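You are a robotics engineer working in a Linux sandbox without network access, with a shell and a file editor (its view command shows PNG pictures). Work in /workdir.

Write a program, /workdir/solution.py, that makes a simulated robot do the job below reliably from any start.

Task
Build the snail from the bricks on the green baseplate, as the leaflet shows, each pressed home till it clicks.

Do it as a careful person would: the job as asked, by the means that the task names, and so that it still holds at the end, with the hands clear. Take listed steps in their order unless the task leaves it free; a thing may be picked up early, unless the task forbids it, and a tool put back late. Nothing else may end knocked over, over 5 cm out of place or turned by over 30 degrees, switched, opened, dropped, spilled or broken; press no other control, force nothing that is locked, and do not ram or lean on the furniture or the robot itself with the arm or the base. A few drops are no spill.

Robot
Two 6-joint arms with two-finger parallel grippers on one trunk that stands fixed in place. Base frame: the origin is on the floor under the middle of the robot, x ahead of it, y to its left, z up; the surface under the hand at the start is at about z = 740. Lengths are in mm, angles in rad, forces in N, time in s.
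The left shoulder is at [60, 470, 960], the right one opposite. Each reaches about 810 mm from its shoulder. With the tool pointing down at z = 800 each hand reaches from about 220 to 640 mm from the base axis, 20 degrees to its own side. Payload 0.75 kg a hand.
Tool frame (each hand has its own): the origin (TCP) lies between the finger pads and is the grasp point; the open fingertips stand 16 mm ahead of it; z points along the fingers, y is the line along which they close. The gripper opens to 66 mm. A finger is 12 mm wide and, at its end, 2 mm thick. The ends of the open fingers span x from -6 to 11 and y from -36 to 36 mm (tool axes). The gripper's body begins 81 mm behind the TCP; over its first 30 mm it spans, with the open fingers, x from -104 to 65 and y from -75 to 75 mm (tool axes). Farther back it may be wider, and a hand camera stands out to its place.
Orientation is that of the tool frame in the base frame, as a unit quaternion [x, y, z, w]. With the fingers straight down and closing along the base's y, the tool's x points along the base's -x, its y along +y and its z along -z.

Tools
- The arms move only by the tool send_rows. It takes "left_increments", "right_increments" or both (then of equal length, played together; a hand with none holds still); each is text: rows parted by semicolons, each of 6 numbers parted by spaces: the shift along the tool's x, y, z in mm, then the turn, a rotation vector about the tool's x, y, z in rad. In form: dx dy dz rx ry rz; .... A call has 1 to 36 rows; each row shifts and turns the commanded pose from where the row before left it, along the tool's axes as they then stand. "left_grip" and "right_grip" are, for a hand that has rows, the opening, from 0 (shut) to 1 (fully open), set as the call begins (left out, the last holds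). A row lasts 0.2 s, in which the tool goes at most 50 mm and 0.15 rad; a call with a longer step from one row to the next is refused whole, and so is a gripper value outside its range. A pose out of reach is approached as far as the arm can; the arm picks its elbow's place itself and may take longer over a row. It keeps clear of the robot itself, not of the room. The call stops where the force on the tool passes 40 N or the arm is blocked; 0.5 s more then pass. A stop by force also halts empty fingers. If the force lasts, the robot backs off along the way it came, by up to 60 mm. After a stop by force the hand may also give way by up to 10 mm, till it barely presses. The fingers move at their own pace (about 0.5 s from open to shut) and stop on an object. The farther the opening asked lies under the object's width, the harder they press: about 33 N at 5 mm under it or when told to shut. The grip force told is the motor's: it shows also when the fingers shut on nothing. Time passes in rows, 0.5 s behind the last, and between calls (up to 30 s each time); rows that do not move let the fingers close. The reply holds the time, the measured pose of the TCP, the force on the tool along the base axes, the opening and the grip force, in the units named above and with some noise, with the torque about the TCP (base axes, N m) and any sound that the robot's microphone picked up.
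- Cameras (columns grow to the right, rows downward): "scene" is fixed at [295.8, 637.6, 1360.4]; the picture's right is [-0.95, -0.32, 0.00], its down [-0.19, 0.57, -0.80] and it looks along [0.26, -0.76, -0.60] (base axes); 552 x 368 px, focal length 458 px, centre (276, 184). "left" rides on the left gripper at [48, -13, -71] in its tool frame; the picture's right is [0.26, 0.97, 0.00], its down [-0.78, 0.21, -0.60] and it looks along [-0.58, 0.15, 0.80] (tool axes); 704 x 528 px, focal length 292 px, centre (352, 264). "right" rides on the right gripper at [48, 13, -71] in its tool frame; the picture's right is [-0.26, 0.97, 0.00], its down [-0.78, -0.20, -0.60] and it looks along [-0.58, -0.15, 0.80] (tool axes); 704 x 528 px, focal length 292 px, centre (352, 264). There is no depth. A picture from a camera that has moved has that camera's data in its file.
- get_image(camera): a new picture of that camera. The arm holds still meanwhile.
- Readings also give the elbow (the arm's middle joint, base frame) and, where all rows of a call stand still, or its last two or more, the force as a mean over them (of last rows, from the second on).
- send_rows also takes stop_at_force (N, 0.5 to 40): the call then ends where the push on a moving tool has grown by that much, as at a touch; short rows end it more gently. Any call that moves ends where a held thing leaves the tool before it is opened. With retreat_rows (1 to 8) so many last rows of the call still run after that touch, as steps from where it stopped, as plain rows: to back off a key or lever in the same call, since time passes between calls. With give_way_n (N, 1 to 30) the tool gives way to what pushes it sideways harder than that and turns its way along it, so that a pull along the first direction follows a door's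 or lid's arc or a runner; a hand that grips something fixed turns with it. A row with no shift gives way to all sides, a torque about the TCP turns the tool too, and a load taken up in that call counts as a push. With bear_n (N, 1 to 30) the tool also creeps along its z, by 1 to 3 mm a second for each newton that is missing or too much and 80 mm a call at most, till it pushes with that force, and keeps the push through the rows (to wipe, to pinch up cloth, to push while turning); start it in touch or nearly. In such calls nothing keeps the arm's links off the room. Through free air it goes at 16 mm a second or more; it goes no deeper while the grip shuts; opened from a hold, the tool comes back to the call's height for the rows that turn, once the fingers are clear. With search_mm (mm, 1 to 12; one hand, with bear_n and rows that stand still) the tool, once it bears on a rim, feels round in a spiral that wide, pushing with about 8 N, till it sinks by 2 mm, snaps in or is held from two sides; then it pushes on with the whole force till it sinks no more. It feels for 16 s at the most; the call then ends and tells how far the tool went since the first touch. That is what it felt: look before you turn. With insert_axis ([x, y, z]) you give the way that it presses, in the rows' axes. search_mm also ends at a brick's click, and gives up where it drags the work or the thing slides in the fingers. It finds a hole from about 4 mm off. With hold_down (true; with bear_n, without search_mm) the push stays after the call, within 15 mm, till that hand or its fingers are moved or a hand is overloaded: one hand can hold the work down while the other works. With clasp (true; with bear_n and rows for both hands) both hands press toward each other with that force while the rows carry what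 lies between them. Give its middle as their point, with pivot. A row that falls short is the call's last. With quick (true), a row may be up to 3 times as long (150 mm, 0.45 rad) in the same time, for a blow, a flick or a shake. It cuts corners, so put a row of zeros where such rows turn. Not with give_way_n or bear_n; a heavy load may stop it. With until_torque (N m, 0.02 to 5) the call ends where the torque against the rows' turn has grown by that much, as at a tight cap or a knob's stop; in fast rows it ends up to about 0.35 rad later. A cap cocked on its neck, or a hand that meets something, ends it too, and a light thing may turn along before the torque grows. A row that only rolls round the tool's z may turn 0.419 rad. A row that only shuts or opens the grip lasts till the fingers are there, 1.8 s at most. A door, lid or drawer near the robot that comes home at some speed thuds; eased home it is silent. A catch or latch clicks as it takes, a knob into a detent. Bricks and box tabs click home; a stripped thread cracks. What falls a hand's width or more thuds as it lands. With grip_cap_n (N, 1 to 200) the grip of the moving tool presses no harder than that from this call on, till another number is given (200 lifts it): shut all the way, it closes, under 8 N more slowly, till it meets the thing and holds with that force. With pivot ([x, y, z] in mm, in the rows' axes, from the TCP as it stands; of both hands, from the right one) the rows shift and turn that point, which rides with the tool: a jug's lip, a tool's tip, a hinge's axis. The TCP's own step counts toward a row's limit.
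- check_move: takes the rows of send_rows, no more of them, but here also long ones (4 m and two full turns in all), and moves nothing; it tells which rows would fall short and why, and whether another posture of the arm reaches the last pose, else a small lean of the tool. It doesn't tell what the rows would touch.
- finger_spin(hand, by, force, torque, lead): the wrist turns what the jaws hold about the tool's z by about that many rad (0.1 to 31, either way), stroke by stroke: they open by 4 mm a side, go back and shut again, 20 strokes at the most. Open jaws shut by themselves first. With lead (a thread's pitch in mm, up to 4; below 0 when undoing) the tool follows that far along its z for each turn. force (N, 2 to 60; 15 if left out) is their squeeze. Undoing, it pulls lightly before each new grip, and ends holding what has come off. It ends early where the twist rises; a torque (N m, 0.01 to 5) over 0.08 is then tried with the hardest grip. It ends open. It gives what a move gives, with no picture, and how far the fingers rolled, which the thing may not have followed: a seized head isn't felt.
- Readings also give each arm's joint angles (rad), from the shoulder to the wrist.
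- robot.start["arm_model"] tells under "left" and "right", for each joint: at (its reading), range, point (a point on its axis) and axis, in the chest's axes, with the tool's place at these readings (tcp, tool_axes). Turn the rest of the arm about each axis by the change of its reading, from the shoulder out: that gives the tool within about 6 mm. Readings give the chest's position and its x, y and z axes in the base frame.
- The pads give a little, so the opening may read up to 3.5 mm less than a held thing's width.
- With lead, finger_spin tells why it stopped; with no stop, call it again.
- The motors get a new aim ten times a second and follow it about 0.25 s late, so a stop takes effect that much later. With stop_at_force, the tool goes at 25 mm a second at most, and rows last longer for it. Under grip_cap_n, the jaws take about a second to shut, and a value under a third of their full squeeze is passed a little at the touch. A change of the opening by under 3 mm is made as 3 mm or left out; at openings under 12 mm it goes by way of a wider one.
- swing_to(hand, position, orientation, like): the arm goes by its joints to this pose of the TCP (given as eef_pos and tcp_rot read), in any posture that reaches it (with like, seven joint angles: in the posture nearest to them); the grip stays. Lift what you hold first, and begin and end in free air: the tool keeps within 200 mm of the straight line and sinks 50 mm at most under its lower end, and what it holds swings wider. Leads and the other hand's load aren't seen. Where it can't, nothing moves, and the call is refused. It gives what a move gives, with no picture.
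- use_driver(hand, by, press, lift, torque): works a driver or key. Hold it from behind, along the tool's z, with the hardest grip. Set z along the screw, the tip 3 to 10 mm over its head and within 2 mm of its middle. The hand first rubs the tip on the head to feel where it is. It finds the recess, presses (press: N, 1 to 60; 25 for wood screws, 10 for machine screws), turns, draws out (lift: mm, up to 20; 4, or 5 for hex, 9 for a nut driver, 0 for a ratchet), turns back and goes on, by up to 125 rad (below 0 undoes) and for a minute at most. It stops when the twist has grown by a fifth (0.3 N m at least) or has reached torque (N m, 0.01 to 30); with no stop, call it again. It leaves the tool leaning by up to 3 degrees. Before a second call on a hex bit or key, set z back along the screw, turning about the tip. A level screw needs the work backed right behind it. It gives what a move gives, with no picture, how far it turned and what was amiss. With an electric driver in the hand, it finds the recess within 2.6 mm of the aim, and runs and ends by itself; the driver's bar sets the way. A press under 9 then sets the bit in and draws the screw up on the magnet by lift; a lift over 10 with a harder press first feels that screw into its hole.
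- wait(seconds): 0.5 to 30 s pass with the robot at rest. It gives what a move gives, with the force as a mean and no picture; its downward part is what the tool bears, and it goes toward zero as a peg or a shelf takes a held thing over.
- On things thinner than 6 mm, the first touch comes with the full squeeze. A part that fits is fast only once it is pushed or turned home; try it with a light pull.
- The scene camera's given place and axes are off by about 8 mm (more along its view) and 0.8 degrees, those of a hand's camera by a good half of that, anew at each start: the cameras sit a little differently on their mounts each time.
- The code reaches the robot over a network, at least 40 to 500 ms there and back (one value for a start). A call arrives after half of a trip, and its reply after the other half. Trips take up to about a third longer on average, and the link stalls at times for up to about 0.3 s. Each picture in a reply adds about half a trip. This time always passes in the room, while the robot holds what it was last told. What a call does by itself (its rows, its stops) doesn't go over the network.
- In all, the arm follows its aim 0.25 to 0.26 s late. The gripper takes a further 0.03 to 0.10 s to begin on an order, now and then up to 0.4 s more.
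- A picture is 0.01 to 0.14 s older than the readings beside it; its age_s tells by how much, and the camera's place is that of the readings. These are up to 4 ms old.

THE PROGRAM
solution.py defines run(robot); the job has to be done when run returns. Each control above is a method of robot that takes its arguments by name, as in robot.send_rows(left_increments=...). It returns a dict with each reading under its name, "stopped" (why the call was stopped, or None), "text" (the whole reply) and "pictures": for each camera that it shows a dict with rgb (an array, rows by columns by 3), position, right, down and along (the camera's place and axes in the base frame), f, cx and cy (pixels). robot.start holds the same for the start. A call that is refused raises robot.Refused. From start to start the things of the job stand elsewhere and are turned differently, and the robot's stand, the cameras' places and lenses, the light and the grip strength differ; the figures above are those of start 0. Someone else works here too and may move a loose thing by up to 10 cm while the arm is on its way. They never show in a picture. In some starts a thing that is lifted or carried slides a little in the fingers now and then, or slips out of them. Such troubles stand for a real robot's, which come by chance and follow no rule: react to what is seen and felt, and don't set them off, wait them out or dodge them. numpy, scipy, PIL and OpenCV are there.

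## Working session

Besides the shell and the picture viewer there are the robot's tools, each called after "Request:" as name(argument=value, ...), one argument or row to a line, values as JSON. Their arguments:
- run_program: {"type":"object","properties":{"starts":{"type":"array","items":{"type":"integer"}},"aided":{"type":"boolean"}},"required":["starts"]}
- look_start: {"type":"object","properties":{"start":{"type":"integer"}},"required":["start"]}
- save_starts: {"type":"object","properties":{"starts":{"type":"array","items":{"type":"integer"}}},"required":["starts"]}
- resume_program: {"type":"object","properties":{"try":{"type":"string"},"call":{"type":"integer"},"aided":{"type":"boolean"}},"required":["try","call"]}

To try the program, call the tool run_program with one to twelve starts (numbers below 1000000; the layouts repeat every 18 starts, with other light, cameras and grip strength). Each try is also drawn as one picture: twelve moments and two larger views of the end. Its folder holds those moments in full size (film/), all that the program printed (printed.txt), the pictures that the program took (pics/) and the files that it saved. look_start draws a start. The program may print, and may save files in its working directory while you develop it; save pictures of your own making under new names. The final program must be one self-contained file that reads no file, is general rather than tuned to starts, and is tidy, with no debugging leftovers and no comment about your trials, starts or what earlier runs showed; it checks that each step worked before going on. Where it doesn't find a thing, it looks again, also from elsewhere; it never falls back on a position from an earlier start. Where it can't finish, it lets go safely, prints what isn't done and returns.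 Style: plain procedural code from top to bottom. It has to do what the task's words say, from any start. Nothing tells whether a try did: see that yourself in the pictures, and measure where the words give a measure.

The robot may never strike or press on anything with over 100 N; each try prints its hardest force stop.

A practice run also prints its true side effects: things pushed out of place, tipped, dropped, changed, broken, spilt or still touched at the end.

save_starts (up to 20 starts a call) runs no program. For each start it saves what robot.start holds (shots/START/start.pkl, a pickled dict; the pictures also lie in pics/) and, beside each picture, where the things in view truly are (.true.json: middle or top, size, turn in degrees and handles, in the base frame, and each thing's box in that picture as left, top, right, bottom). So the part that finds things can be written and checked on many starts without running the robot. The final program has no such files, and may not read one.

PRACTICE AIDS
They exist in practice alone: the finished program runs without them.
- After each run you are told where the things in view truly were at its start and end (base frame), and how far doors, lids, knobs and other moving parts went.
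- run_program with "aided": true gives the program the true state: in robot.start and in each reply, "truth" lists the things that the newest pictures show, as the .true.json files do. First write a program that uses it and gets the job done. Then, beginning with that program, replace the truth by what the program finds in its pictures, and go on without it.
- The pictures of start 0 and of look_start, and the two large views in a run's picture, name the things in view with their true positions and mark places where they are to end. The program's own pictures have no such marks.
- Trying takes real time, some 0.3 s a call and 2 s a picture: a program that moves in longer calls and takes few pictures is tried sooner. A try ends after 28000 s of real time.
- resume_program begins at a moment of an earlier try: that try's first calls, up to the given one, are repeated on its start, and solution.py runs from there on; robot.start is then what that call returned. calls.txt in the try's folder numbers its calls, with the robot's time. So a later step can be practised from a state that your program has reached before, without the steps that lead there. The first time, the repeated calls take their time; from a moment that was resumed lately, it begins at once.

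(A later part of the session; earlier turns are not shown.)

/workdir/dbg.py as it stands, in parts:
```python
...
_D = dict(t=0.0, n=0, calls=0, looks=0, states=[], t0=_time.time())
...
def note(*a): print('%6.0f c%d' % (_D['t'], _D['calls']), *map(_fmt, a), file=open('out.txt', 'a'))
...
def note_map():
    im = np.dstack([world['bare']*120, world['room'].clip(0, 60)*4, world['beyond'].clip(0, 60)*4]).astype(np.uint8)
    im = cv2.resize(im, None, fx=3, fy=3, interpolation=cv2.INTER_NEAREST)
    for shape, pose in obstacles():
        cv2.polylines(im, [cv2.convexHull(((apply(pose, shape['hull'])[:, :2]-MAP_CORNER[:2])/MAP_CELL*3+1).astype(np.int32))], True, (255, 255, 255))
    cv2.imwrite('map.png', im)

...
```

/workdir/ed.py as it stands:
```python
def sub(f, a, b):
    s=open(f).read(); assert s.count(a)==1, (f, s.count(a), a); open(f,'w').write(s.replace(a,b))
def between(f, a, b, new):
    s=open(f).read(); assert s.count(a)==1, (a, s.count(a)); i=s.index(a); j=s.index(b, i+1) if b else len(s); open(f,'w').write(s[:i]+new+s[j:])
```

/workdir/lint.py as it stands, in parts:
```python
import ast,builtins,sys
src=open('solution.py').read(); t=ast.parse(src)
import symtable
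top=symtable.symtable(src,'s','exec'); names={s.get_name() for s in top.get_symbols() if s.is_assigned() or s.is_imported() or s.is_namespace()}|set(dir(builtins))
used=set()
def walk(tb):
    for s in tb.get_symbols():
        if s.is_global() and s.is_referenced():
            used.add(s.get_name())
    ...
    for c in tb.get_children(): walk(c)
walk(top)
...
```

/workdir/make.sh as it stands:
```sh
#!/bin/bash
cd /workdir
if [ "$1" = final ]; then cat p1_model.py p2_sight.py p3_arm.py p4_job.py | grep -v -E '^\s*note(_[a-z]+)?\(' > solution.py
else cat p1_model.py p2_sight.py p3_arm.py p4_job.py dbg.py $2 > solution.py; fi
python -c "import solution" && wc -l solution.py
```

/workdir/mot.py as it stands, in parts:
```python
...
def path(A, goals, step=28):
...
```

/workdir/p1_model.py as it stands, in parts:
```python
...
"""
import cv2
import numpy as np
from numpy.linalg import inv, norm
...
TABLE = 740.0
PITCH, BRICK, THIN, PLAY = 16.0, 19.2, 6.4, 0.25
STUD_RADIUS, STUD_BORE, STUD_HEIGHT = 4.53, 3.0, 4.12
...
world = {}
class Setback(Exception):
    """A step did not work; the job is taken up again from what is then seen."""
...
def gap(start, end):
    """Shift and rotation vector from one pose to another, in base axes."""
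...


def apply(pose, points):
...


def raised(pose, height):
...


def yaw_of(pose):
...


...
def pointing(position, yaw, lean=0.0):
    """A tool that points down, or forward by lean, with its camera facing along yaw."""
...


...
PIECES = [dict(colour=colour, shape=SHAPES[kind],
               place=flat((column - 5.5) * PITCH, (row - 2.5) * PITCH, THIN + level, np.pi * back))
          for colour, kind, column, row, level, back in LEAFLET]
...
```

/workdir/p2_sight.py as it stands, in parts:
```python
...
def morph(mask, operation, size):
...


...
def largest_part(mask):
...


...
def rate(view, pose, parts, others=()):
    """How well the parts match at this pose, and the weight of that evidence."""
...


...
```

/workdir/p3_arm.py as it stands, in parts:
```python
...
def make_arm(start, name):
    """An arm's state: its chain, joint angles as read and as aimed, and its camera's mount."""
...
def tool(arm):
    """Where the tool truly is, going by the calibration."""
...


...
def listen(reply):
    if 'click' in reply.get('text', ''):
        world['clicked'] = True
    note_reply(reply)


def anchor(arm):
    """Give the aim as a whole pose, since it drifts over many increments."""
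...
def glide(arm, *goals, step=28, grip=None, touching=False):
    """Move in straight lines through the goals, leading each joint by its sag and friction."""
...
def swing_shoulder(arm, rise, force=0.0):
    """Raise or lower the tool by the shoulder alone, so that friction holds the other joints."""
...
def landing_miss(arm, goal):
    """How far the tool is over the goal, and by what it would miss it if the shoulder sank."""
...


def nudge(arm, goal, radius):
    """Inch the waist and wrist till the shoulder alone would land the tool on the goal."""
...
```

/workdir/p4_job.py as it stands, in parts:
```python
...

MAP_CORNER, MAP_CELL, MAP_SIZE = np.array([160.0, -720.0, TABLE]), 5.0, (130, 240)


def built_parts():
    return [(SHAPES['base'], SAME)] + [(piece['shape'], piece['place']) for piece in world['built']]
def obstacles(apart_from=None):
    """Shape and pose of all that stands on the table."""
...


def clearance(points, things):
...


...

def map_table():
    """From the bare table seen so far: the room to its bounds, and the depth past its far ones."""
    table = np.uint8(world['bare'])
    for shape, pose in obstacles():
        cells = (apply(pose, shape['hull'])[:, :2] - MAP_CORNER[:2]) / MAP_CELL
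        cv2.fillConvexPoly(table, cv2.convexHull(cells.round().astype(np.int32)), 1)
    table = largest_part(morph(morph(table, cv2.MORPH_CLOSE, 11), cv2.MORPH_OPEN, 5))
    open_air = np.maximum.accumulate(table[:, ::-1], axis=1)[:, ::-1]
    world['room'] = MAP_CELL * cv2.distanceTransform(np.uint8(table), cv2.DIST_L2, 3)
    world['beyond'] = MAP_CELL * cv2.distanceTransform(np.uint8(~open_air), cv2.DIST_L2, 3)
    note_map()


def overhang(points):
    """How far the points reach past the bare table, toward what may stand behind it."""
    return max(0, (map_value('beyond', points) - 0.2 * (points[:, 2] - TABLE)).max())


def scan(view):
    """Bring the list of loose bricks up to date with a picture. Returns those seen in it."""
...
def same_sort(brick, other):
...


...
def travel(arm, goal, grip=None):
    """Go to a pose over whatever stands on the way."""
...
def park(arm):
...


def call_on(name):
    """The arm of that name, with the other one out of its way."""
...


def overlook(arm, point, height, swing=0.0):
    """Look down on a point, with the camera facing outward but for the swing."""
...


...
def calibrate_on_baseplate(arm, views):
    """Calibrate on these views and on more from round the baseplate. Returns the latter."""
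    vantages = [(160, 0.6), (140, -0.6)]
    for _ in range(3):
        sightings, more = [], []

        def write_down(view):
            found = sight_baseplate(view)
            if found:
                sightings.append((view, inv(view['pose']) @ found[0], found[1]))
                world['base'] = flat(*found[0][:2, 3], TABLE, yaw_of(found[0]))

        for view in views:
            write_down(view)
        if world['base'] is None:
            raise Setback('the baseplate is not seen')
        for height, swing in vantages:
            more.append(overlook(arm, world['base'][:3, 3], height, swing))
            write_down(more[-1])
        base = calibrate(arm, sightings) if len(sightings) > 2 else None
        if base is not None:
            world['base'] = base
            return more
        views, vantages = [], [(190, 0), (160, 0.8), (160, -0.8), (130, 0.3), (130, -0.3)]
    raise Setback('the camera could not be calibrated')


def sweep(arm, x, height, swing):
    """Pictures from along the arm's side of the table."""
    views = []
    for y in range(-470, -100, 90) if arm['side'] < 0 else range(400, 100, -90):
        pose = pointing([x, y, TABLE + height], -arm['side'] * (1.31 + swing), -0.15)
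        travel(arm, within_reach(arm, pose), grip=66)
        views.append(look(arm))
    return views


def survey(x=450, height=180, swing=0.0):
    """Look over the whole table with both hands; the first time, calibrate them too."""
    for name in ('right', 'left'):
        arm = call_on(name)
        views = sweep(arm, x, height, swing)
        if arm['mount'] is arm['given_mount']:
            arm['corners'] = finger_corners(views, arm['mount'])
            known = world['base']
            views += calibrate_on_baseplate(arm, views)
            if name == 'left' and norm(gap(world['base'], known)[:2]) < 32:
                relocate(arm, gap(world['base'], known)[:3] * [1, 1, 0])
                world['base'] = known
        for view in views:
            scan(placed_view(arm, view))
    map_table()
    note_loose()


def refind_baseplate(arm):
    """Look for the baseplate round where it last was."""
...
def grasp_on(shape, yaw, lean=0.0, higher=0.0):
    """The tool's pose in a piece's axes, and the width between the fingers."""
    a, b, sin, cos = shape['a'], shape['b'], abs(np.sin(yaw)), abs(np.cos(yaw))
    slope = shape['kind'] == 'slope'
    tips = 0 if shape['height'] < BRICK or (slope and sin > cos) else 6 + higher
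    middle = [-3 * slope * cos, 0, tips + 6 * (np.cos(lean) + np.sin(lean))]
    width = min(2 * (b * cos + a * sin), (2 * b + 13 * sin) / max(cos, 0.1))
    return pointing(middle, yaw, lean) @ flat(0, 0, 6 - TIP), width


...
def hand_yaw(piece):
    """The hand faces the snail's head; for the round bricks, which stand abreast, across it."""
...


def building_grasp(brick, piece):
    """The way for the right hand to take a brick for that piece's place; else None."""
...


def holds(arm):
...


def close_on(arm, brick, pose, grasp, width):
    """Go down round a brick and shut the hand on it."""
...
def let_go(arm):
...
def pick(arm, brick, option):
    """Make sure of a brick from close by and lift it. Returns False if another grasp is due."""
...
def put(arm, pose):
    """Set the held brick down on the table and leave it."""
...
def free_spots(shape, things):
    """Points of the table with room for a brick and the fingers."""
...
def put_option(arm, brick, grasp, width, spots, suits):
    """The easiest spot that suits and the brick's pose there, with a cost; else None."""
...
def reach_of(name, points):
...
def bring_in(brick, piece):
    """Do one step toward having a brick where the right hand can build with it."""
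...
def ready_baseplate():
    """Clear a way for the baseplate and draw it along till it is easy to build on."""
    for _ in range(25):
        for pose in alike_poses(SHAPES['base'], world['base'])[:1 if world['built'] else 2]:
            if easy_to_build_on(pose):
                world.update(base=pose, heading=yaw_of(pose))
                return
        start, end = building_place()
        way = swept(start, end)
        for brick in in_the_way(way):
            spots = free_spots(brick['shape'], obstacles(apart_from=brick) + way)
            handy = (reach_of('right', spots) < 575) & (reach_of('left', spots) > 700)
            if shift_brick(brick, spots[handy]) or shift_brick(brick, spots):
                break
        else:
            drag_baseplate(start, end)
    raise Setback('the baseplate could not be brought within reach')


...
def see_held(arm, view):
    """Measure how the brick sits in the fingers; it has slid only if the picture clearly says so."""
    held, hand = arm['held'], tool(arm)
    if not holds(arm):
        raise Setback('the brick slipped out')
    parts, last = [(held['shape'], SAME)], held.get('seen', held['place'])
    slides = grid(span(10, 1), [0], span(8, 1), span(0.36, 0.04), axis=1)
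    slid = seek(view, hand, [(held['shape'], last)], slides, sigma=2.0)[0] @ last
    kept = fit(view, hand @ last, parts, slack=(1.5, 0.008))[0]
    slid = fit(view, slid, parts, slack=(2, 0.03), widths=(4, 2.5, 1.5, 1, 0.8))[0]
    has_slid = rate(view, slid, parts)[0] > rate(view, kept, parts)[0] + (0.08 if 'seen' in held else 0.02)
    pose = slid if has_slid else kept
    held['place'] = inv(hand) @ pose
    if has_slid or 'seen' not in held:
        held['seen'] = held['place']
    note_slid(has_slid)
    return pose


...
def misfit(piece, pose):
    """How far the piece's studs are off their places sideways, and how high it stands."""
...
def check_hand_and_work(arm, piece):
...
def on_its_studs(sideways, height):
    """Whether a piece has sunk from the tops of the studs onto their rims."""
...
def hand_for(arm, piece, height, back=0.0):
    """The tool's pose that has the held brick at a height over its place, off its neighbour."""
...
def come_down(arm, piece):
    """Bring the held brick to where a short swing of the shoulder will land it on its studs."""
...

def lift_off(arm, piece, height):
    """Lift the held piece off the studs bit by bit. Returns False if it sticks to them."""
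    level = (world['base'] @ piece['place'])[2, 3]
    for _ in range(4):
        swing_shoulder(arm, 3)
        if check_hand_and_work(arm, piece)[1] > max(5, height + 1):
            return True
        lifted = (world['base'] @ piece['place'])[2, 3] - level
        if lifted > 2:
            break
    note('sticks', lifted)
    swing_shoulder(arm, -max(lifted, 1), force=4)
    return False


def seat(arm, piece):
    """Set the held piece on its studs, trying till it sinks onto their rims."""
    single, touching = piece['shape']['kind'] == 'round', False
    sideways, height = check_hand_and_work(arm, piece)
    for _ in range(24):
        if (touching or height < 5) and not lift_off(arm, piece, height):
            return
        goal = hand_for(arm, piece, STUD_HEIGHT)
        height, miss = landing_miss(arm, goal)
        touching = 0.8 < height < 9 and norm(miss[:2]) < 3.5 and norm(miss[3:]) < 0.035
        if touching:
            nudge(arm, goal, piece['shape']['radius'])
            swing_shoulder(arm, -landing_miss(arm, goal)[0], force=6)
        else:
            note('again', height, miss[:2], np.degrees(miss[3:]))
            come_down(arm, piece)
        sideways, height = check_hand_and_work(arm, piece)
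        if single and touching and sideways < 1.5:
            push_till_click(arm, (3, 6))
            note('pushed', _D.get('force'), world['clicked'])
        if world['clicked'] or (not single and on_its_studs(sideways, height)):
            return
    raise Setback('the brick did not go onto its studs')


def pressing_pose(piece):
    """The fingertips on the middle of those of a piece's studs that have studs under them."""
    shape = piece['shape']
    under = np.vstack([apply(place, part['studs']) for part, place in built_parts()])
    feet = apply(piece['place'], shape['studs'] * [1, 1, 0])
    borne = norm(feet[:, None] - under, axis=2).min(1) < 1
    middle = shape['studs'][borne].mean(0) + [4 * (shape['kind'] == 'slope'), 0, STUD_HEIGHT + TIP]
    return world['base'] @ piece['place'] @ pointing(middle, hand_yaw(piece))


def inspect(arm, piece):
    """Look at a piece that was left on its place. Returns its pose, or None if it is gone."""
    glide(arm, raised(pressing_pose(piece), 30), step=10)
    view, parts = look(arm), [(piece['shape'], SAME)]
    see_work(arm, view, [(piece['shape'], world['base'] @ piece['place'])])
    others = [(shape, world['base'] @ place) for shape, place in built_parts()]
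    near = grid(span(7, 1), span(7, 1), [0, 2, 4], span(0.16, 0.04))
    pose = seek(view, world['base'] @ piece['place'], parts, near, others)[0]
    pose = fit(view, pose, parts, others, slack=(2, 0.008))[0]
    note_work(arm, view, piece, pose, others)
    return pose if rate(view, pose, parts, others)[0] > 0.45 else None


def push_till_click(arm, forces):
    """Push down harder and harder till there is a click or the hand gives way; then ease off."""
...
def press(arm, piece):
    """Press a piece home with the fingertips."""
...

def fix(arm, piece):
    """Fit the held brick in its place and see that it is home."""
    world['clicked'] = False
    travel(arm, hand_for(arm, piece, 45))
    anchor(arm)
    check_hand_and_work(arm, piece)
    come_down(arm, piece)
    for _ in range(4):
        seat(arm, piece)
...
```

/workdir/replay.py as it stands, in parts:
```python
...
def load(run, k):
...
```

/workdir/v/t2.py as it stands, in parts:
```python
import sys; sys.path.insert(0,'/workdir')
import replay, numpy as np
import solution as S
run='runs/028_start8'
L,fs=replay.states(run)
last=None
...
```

```bash
cd /workdir && cat > v/e2.py <<'E'
import sys; sys.path.insert(0,'/workdir')
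from ed import *
f='p4_job.py'
between(f, "def map_table():", "def overhang(points):", '''def map_table():
    """From the bare table seen so far: the room to its bounds, and the depth past its far ones."""
    covered = np.zeros(MAP_SIZE[::-1], np.uint8)
    for shape, pose in obstacles():
        cells = (apply(pose, shape['hull'])[:, :2] - MAP_CORNER[:2]) / MAP_CELL
        cv2.fillConvexPoly(covered, cv2.convexHull(cells.round().astype(np.int32)), 1)
    known = morph(world['bare'] | morph(covered, cv2.MORPH_DILATE, 5), cv2.MORPH_CLOSE, 3)
    table = largest_part(morph(morph(known, cv2.MORPH_CLOSE, 11), cv2.MORPH_OPEN, 5))
    open_air = np.maximum.accumulate(table[:, ::-1], axis=1)[:, ::-1]
    world['room'] = MAP_CELL * cv2.distanceTransform(np.uint8(table & known), cv2.DIST_L2, 3)
    world['beyond'] = MAP_CELL * cv2.distanceTransform(np.uint8(~open_air), cv2.DIST_L2, 3)
    note_map()


''')
sub(f, """    for y in range(-470, -100, 90) if arm['side'] < 0 else range(400, 100, -90):
        pose = pointing([x, y, TABLE + height], -arm['side'] * (1.31 + swing), -0.15)
""", """    for y in range(-470, 0, 90) if arm['side'] < 0 else range(400, 0, -90):
        lean = -0.15 if abs(y) > 100 else 0.05
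        pose = pointing([x, y, TABLE + height], -arm['side'] * (1.31 + swing), lean)
""")
sub(f, '''def survey(x=450, height=180, swing=0.0):
    """Look over the whole table with both hands; the first time, calibrate them too."""
''', '''def survey(x, height, swing):
    """Look over the whole table with both hands; the first time, calibrate them too."""
    for brick in world['loose']:
        brick['grade'] = 0
''')
sub(f, """    tips = 0 if shape['height'] < BRICK or (slope and sin > cos) else 6 + higher
""", """    tips = 0 if shape['height'] < BRICK or (slope and sin > cos) else 6 + higher
    tips = max(tips, 10 * (shape['kind'] == 'round'))
""")
sub(f, """    for _ in range(3):
        glide(arm, raised(goal, -3 if thin else 0), step=5, touching=thin)
        miss = gap(tool(arm), goal)
        if norm(miss[:2]) < 2.5 and miss[2] > -3.5:
            break
        glide(arm, raised(goal, 24), step=10)
""", """    for leeway in (2.5, 3.5, 5):
        glide(arm, raised(goal, -3 if thin else 0), step=5, touching=thin)
        miss = gap(tool(arm), goal)
        if norm(miss[:2]) < leeway and miss[2] > -3.5:
            break
        note('regrasp', miss[:3], arm['lag'] * 1000)
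        glide(arm, raised(goal, 24), step=10)
        anchor(arm)
""")
sub(f, """    has_slid = rate(view, slid, parts)[0] > rate(view, kept, parts)[0] + (0.08 if 'seen' in held else 0.02)
""", """    better = rate(view, slid, parts)[0] - rate(view, kept, parts)[0]
    middle = apply(slid, np.array([[0, 0, held['shape']['height'] / 2]]))
    has_slid = better > (0.08 if 'seen' in held else 0.02) and clearance(middle, obstacles()) > 0
""")
between(f, "def lift_off(arm, piece, height):", "def pressing_pose(piece):", '''def lift_off(arm, piece, height):
    """Lift the held piece off the studs bit by bit. Returns False if the work lifts with it."""
    level = (world['base'] @ piece['place'])[2, 3]
    for rise in (3, 3.5, 4.5, 5, 5.5, 6):
        swing_shoulder(arm, rise)
        if check_hand_and_work(arm, piece)[1] > max(5, height + 1):
            return True
        lifted = (world['base'] @ piece['place'])[2, 3] - level
        if lifted > 2:
            note('sticks', lifted)
            swing_shoulder(arm, -lifted, force=4)
            return False
    raise Setback('the brick does not lift')


def seat(arm, piece):
    """Set the held piece on its studs, trying till it sinks onto their rims, and let go."""
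    single, touching = piece['shape']['kind'] == 'round', False
    world['clicked'] = False
    sideways, height = check_hand_and_work(arm, piece)
    for _ in range(24):
        if (touching or height < 5) and not lift_off(arm, piece, height):
            break
        goal = hand_for(arm, piece, STUD_HEIGHT)
        height, miss = landing_miss(arm, goal)
        touching = 0.8 < height < 9 and norm(miss[:2]) < 3.5 and norm(miss[3:]) < 0.027
        if touching:
            nudge(arm, goal, piece['shape']['radius'])
            swing_shoulder(arm, -landing_miss(arm, goal)[0], force=6)
        else:
            note('again', height, miss[:2], np.degrees(miss[3:]))
            come_down(arm, piece)
        sideways, height = check_hand_and_work(arm, piece)
        if single and touching and sideways < 1.5:
            push_till_click(arm, (3, 6))
            note('pushed', _D.get('force'), world['clicked'])
        if world['clicked'] or (not single and on_its_studs(sideways, height)):
            break
    else:
        raise Setback('the brick did not go onto its studs')
    if single:
        push_till_click(arm, (3, 6, 9, 12))
    let_go(arm)
    world['on_place'] = True


''')
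sub(f, '''    """Look at a piece that was left on its place. Returns its pose, or None if it is gone."""''',
 '''    """The pose of a piece that was left on its place, as seen from just over it."""''')
sub(f, """    return pose if rate(view, pose, parts, others)[0] > 0.45 else None
""", """    if rate(view, pose, parts, others)[0] < 0.45:
        world['on_place'] = False
        raise Setback('the brick is not on its place')
    return pose
""")
between(f, "def fix(arm, piece):", None, '''def see_home(arm, piece):
    """Press a piece that stands on its place till it is home; seat it anew if it stands askew."""
    presses = 0
    for _ in range(12):
        pose = inspect(arm, piece)
        sideways, height = misfit(piece, pose)
        if sideways < 2.5 and (height < 3 if world['clicked'] else height < 2 and presses > 1):
            world['on_place'] = False
            return
        if presses < 4 and (sideways < 2.5 and height < 3 or sideways < 1.4 and height < (3.8 if presses else 5.5)):
            press(arm, piece)
            presses += 1
        else:
            close_on(arm, piece, pose, *grasp_on(piece['shape'], hand_yaw(piece)))
            world['on_place'], presses = False, 0
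            seat(arm, piece)
    raise Setback('the brick is not home')


def fix(arm, piece):
    """Fit the held brick in its place."""
    travel(arm, hand_for(arm, piece, 45))
    anchor(arm)
    check_hand_and_work(arm, piece)
    come_down(arm, piece)
    seat(arm, piece)
    see_home(arm, piece)


def recover():
    """After a setback: put down what is held, lift the hands and look about."""
    for arm in (world['right'], world['left']):
        if holds(arm):
            held = dict(arm['held'], pose=tool(arm) @ arm['held']['place'])
            grasp = inv(held['place'])
            target = put_option(arm, held, grasp, arm['width'], free_spots(held['shape'], obstacles()),
                                lambda pose: True)
            if target:
                put(arm, target[1])
        elif not arm['parked']:
            let_go(arm)
            scan(overlook(arm, tool(arm)[:3, 3], 130))
    if 'room' in world:
        refind_baseplate(call_on('right'))


def to_do():
    return [piece for piece in PIECES if not any(piece is done for done in world['built'])]


def all_found():
    return all(sum(same_sort(piece, brick) for brick in world['loose'])
               >= sum(same_sort(piece, other) for other in to_do()) for piece in to_do())


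def add_piece(piece):
    """Find a brick for the piece and build it in. Returns whether that was done."""
    vantages, troubled = list(VANTAGES), False
    for _ in range(20):
        try:
            if troubled:
                troubled = False
                recover()
            bricks = [brick for brick in world['loose'] if same_sort(brick, piece)]
            if world['on_place']:
                travel(call_on('right'), raised(pressing_pose(piece), 30), grip=50)
                anchor(world['right'])
                see_home(world['right'], piece)
                return True
            if vantages and not (bricks and 'room' in world and (world['built'] or all_found())):
                survey(*vantages.pop(0))
                continue
            if not bricks:
                return False
            if not ready_baseplate():
                continue
            bricks.sort(key=lambda brick: reach_of('right', brick['pose'][:3, 3]))
            for brick in bricks:
                option = building_grasp(brick, piece)
                if option:
                    if pick(call_on('right'), brick, option):
                        fix(world['right'], piece)
                        return True
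                    break
            else:
                bring_in(bricks[0], piece)
        except (Setback, world['robot'].Refused) as setback:
            note('SETBACK', setback)
            troubled = True
    return False


def lies_on(piece, other):
    """Whether a piece sits on studs of the other."""
    feet = apply(piece['place'], piece['shape']['studs'] * [1, 1, 0])
    return norm(feet[:, None] - apply(other['place'], other['shape']['studs']), axis=2).min() < 1


def go_over_snail():
    """Something has come off: press each uppermost piece home again, or put it back."""
    world['popped'] = False
    for piece in list(world['built']):
        if not any(lies_on(other, piece) for other in world['built']):
            world.update(built=[other for other in world['built'] if other is not piece],
                         on_place=True, clicked=False)
            if add_piece(piece):
                world['built'].append(piece)


def run(robot):
    world.clear()
    world.update(robot=robot, base=None, heading=0.0, loose=[], built=[], on_place=False,
                 popped=False, bare=np.zeros(MAP_SIZE[::-1], bool))
    for name in ('left', 'right'):
        world[name] = make_arm(robot.start, name)
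        anchor(world[name])
    for piece in PIECES:
        note('=== PIECE', len(world['built']), piece['colour'], piece['shape']['kind'])
        if not add_piece(piece):
            break
        world['built'].append(piece)
        if world['popped']:
            go_over_snail()
    for name in ('right', 'left'):
        park(world[name])
    for piece in to_do():
        print('Not built in:', piece['colour'], piece['shape']['kind'])
''')
sub(f, """MAP_CORNER, MAP_CELL, MAP_SIZE = np.array([160.0, -720.0, TABLE]), 5.0, (130, 240)
""", """MAP_CORNER, MAP_CELL, MAP_SIZE = np.array([160.0, -720.0, TABLE]), 5.0, (130, 240)
# Ways to look along the table: how far ahead, how high and how much turned the hand is.
VANTAGES = [(450, 180, 0), (350, 170, -0.2), (540, 150, 0.4), (440, 130, -0.5)]
""")
sub(f, '''    """Clear a way for the baseplate and draw it along till it is easy to build on."""
    for _ in range(25):
''', '''    """Clear a way for the baseplate and draw it along till it is easy to build on.

    Returns whether it was so from the first.
    """
    for count in range(25):
''')
sub(f, """                world.update(base=pose, heading=yaw_of(pose))
                return
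""", """                world.update(base=pose, heading=yaw_of(pose))
                return count == 0
""")
sub('p3_arm.py', """    if 'click' in reply.get('text', ''):
        world['clicked'] = True
""", """    for sound in re.findall(r'\\b(click|pop)\\b', reply.get('text', '')):
        world['clicked'] = sound == 'click'
        world['popped'] |= sound == 'pop'
""")
sub('p1_model.py', "import cv2\n", "import re\n\nimport cv2\n")
E
python v/e2.py && ./make.sh dev && python lint.py; python - <<'E'
import pickle
s=pickle.load(open('/workdir/shots/0/start.pkl','rb')); print(s.keys()); print(repr(s.get('text',''))[:1500])
E
```

```text
1822 solution.py
never used: ['make_shape']
dict_keys(['stopped', 'text', 'time_s', 'left_eef_pos', 'left_tcp_rot', 'left_wrist_force', 'left_torque', 'left_gripper_width', 'left_grasp_force', 'left_joint angles', 'left_elbow', 'right_eef_pos', 'right_tcp_rot', 'right_wrist_force', 'right_torque', 'right_gripper_width', 'right_grasp_force', 'right_joint angles', 'right_elbow', 'chest position', 'chest axes', 'pictures', 'arm_model'])
'time_s: 0.0\nleft_eef_pos: [279.8, 76.6, 1068.2]\nleft_tcp_rot: [0.0, 1.0, 0.006, -0.003]\nleft_wrist_force: [-0.5, -0.1, 0.4]\nleft_torque: [-0.06, 0.01, 0.02]\nleft_gripper_width: 66.0\nleft_grasp_force: 0.1\nleft_joint angles: [1.061, 0.342, 0.0, 1.077, 0.0, 1.735, 1.059]\nleft_elbow: [136.1, 332.8, 1223.2]\nright_eef_pos: [349.4, -229.4, 1015.7]\nright_tcp_rot: [0.0, 1.0, -0.003, -0.004]\nright_wrist_force: [0.0, -0.7, -0.3]\nright_torque: [-0.01, 0.02, 0.02]\nright_gripper_width: 66.0\nright_grasp_force: 0.1\nright_joint angles: [0.693, 0.072, 0.0, 1.632, 0.0, 1.449, 0.691]\nright_elbow: [121.9, -418.0, 1255.1]\nchest position: [-0.0, -0.0, 960.0]\nchest axes: [[1.0, 0.0, 0.0], [0.0, 1.0, 0.0], [0.0, 0.0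, 1.0]]'
```

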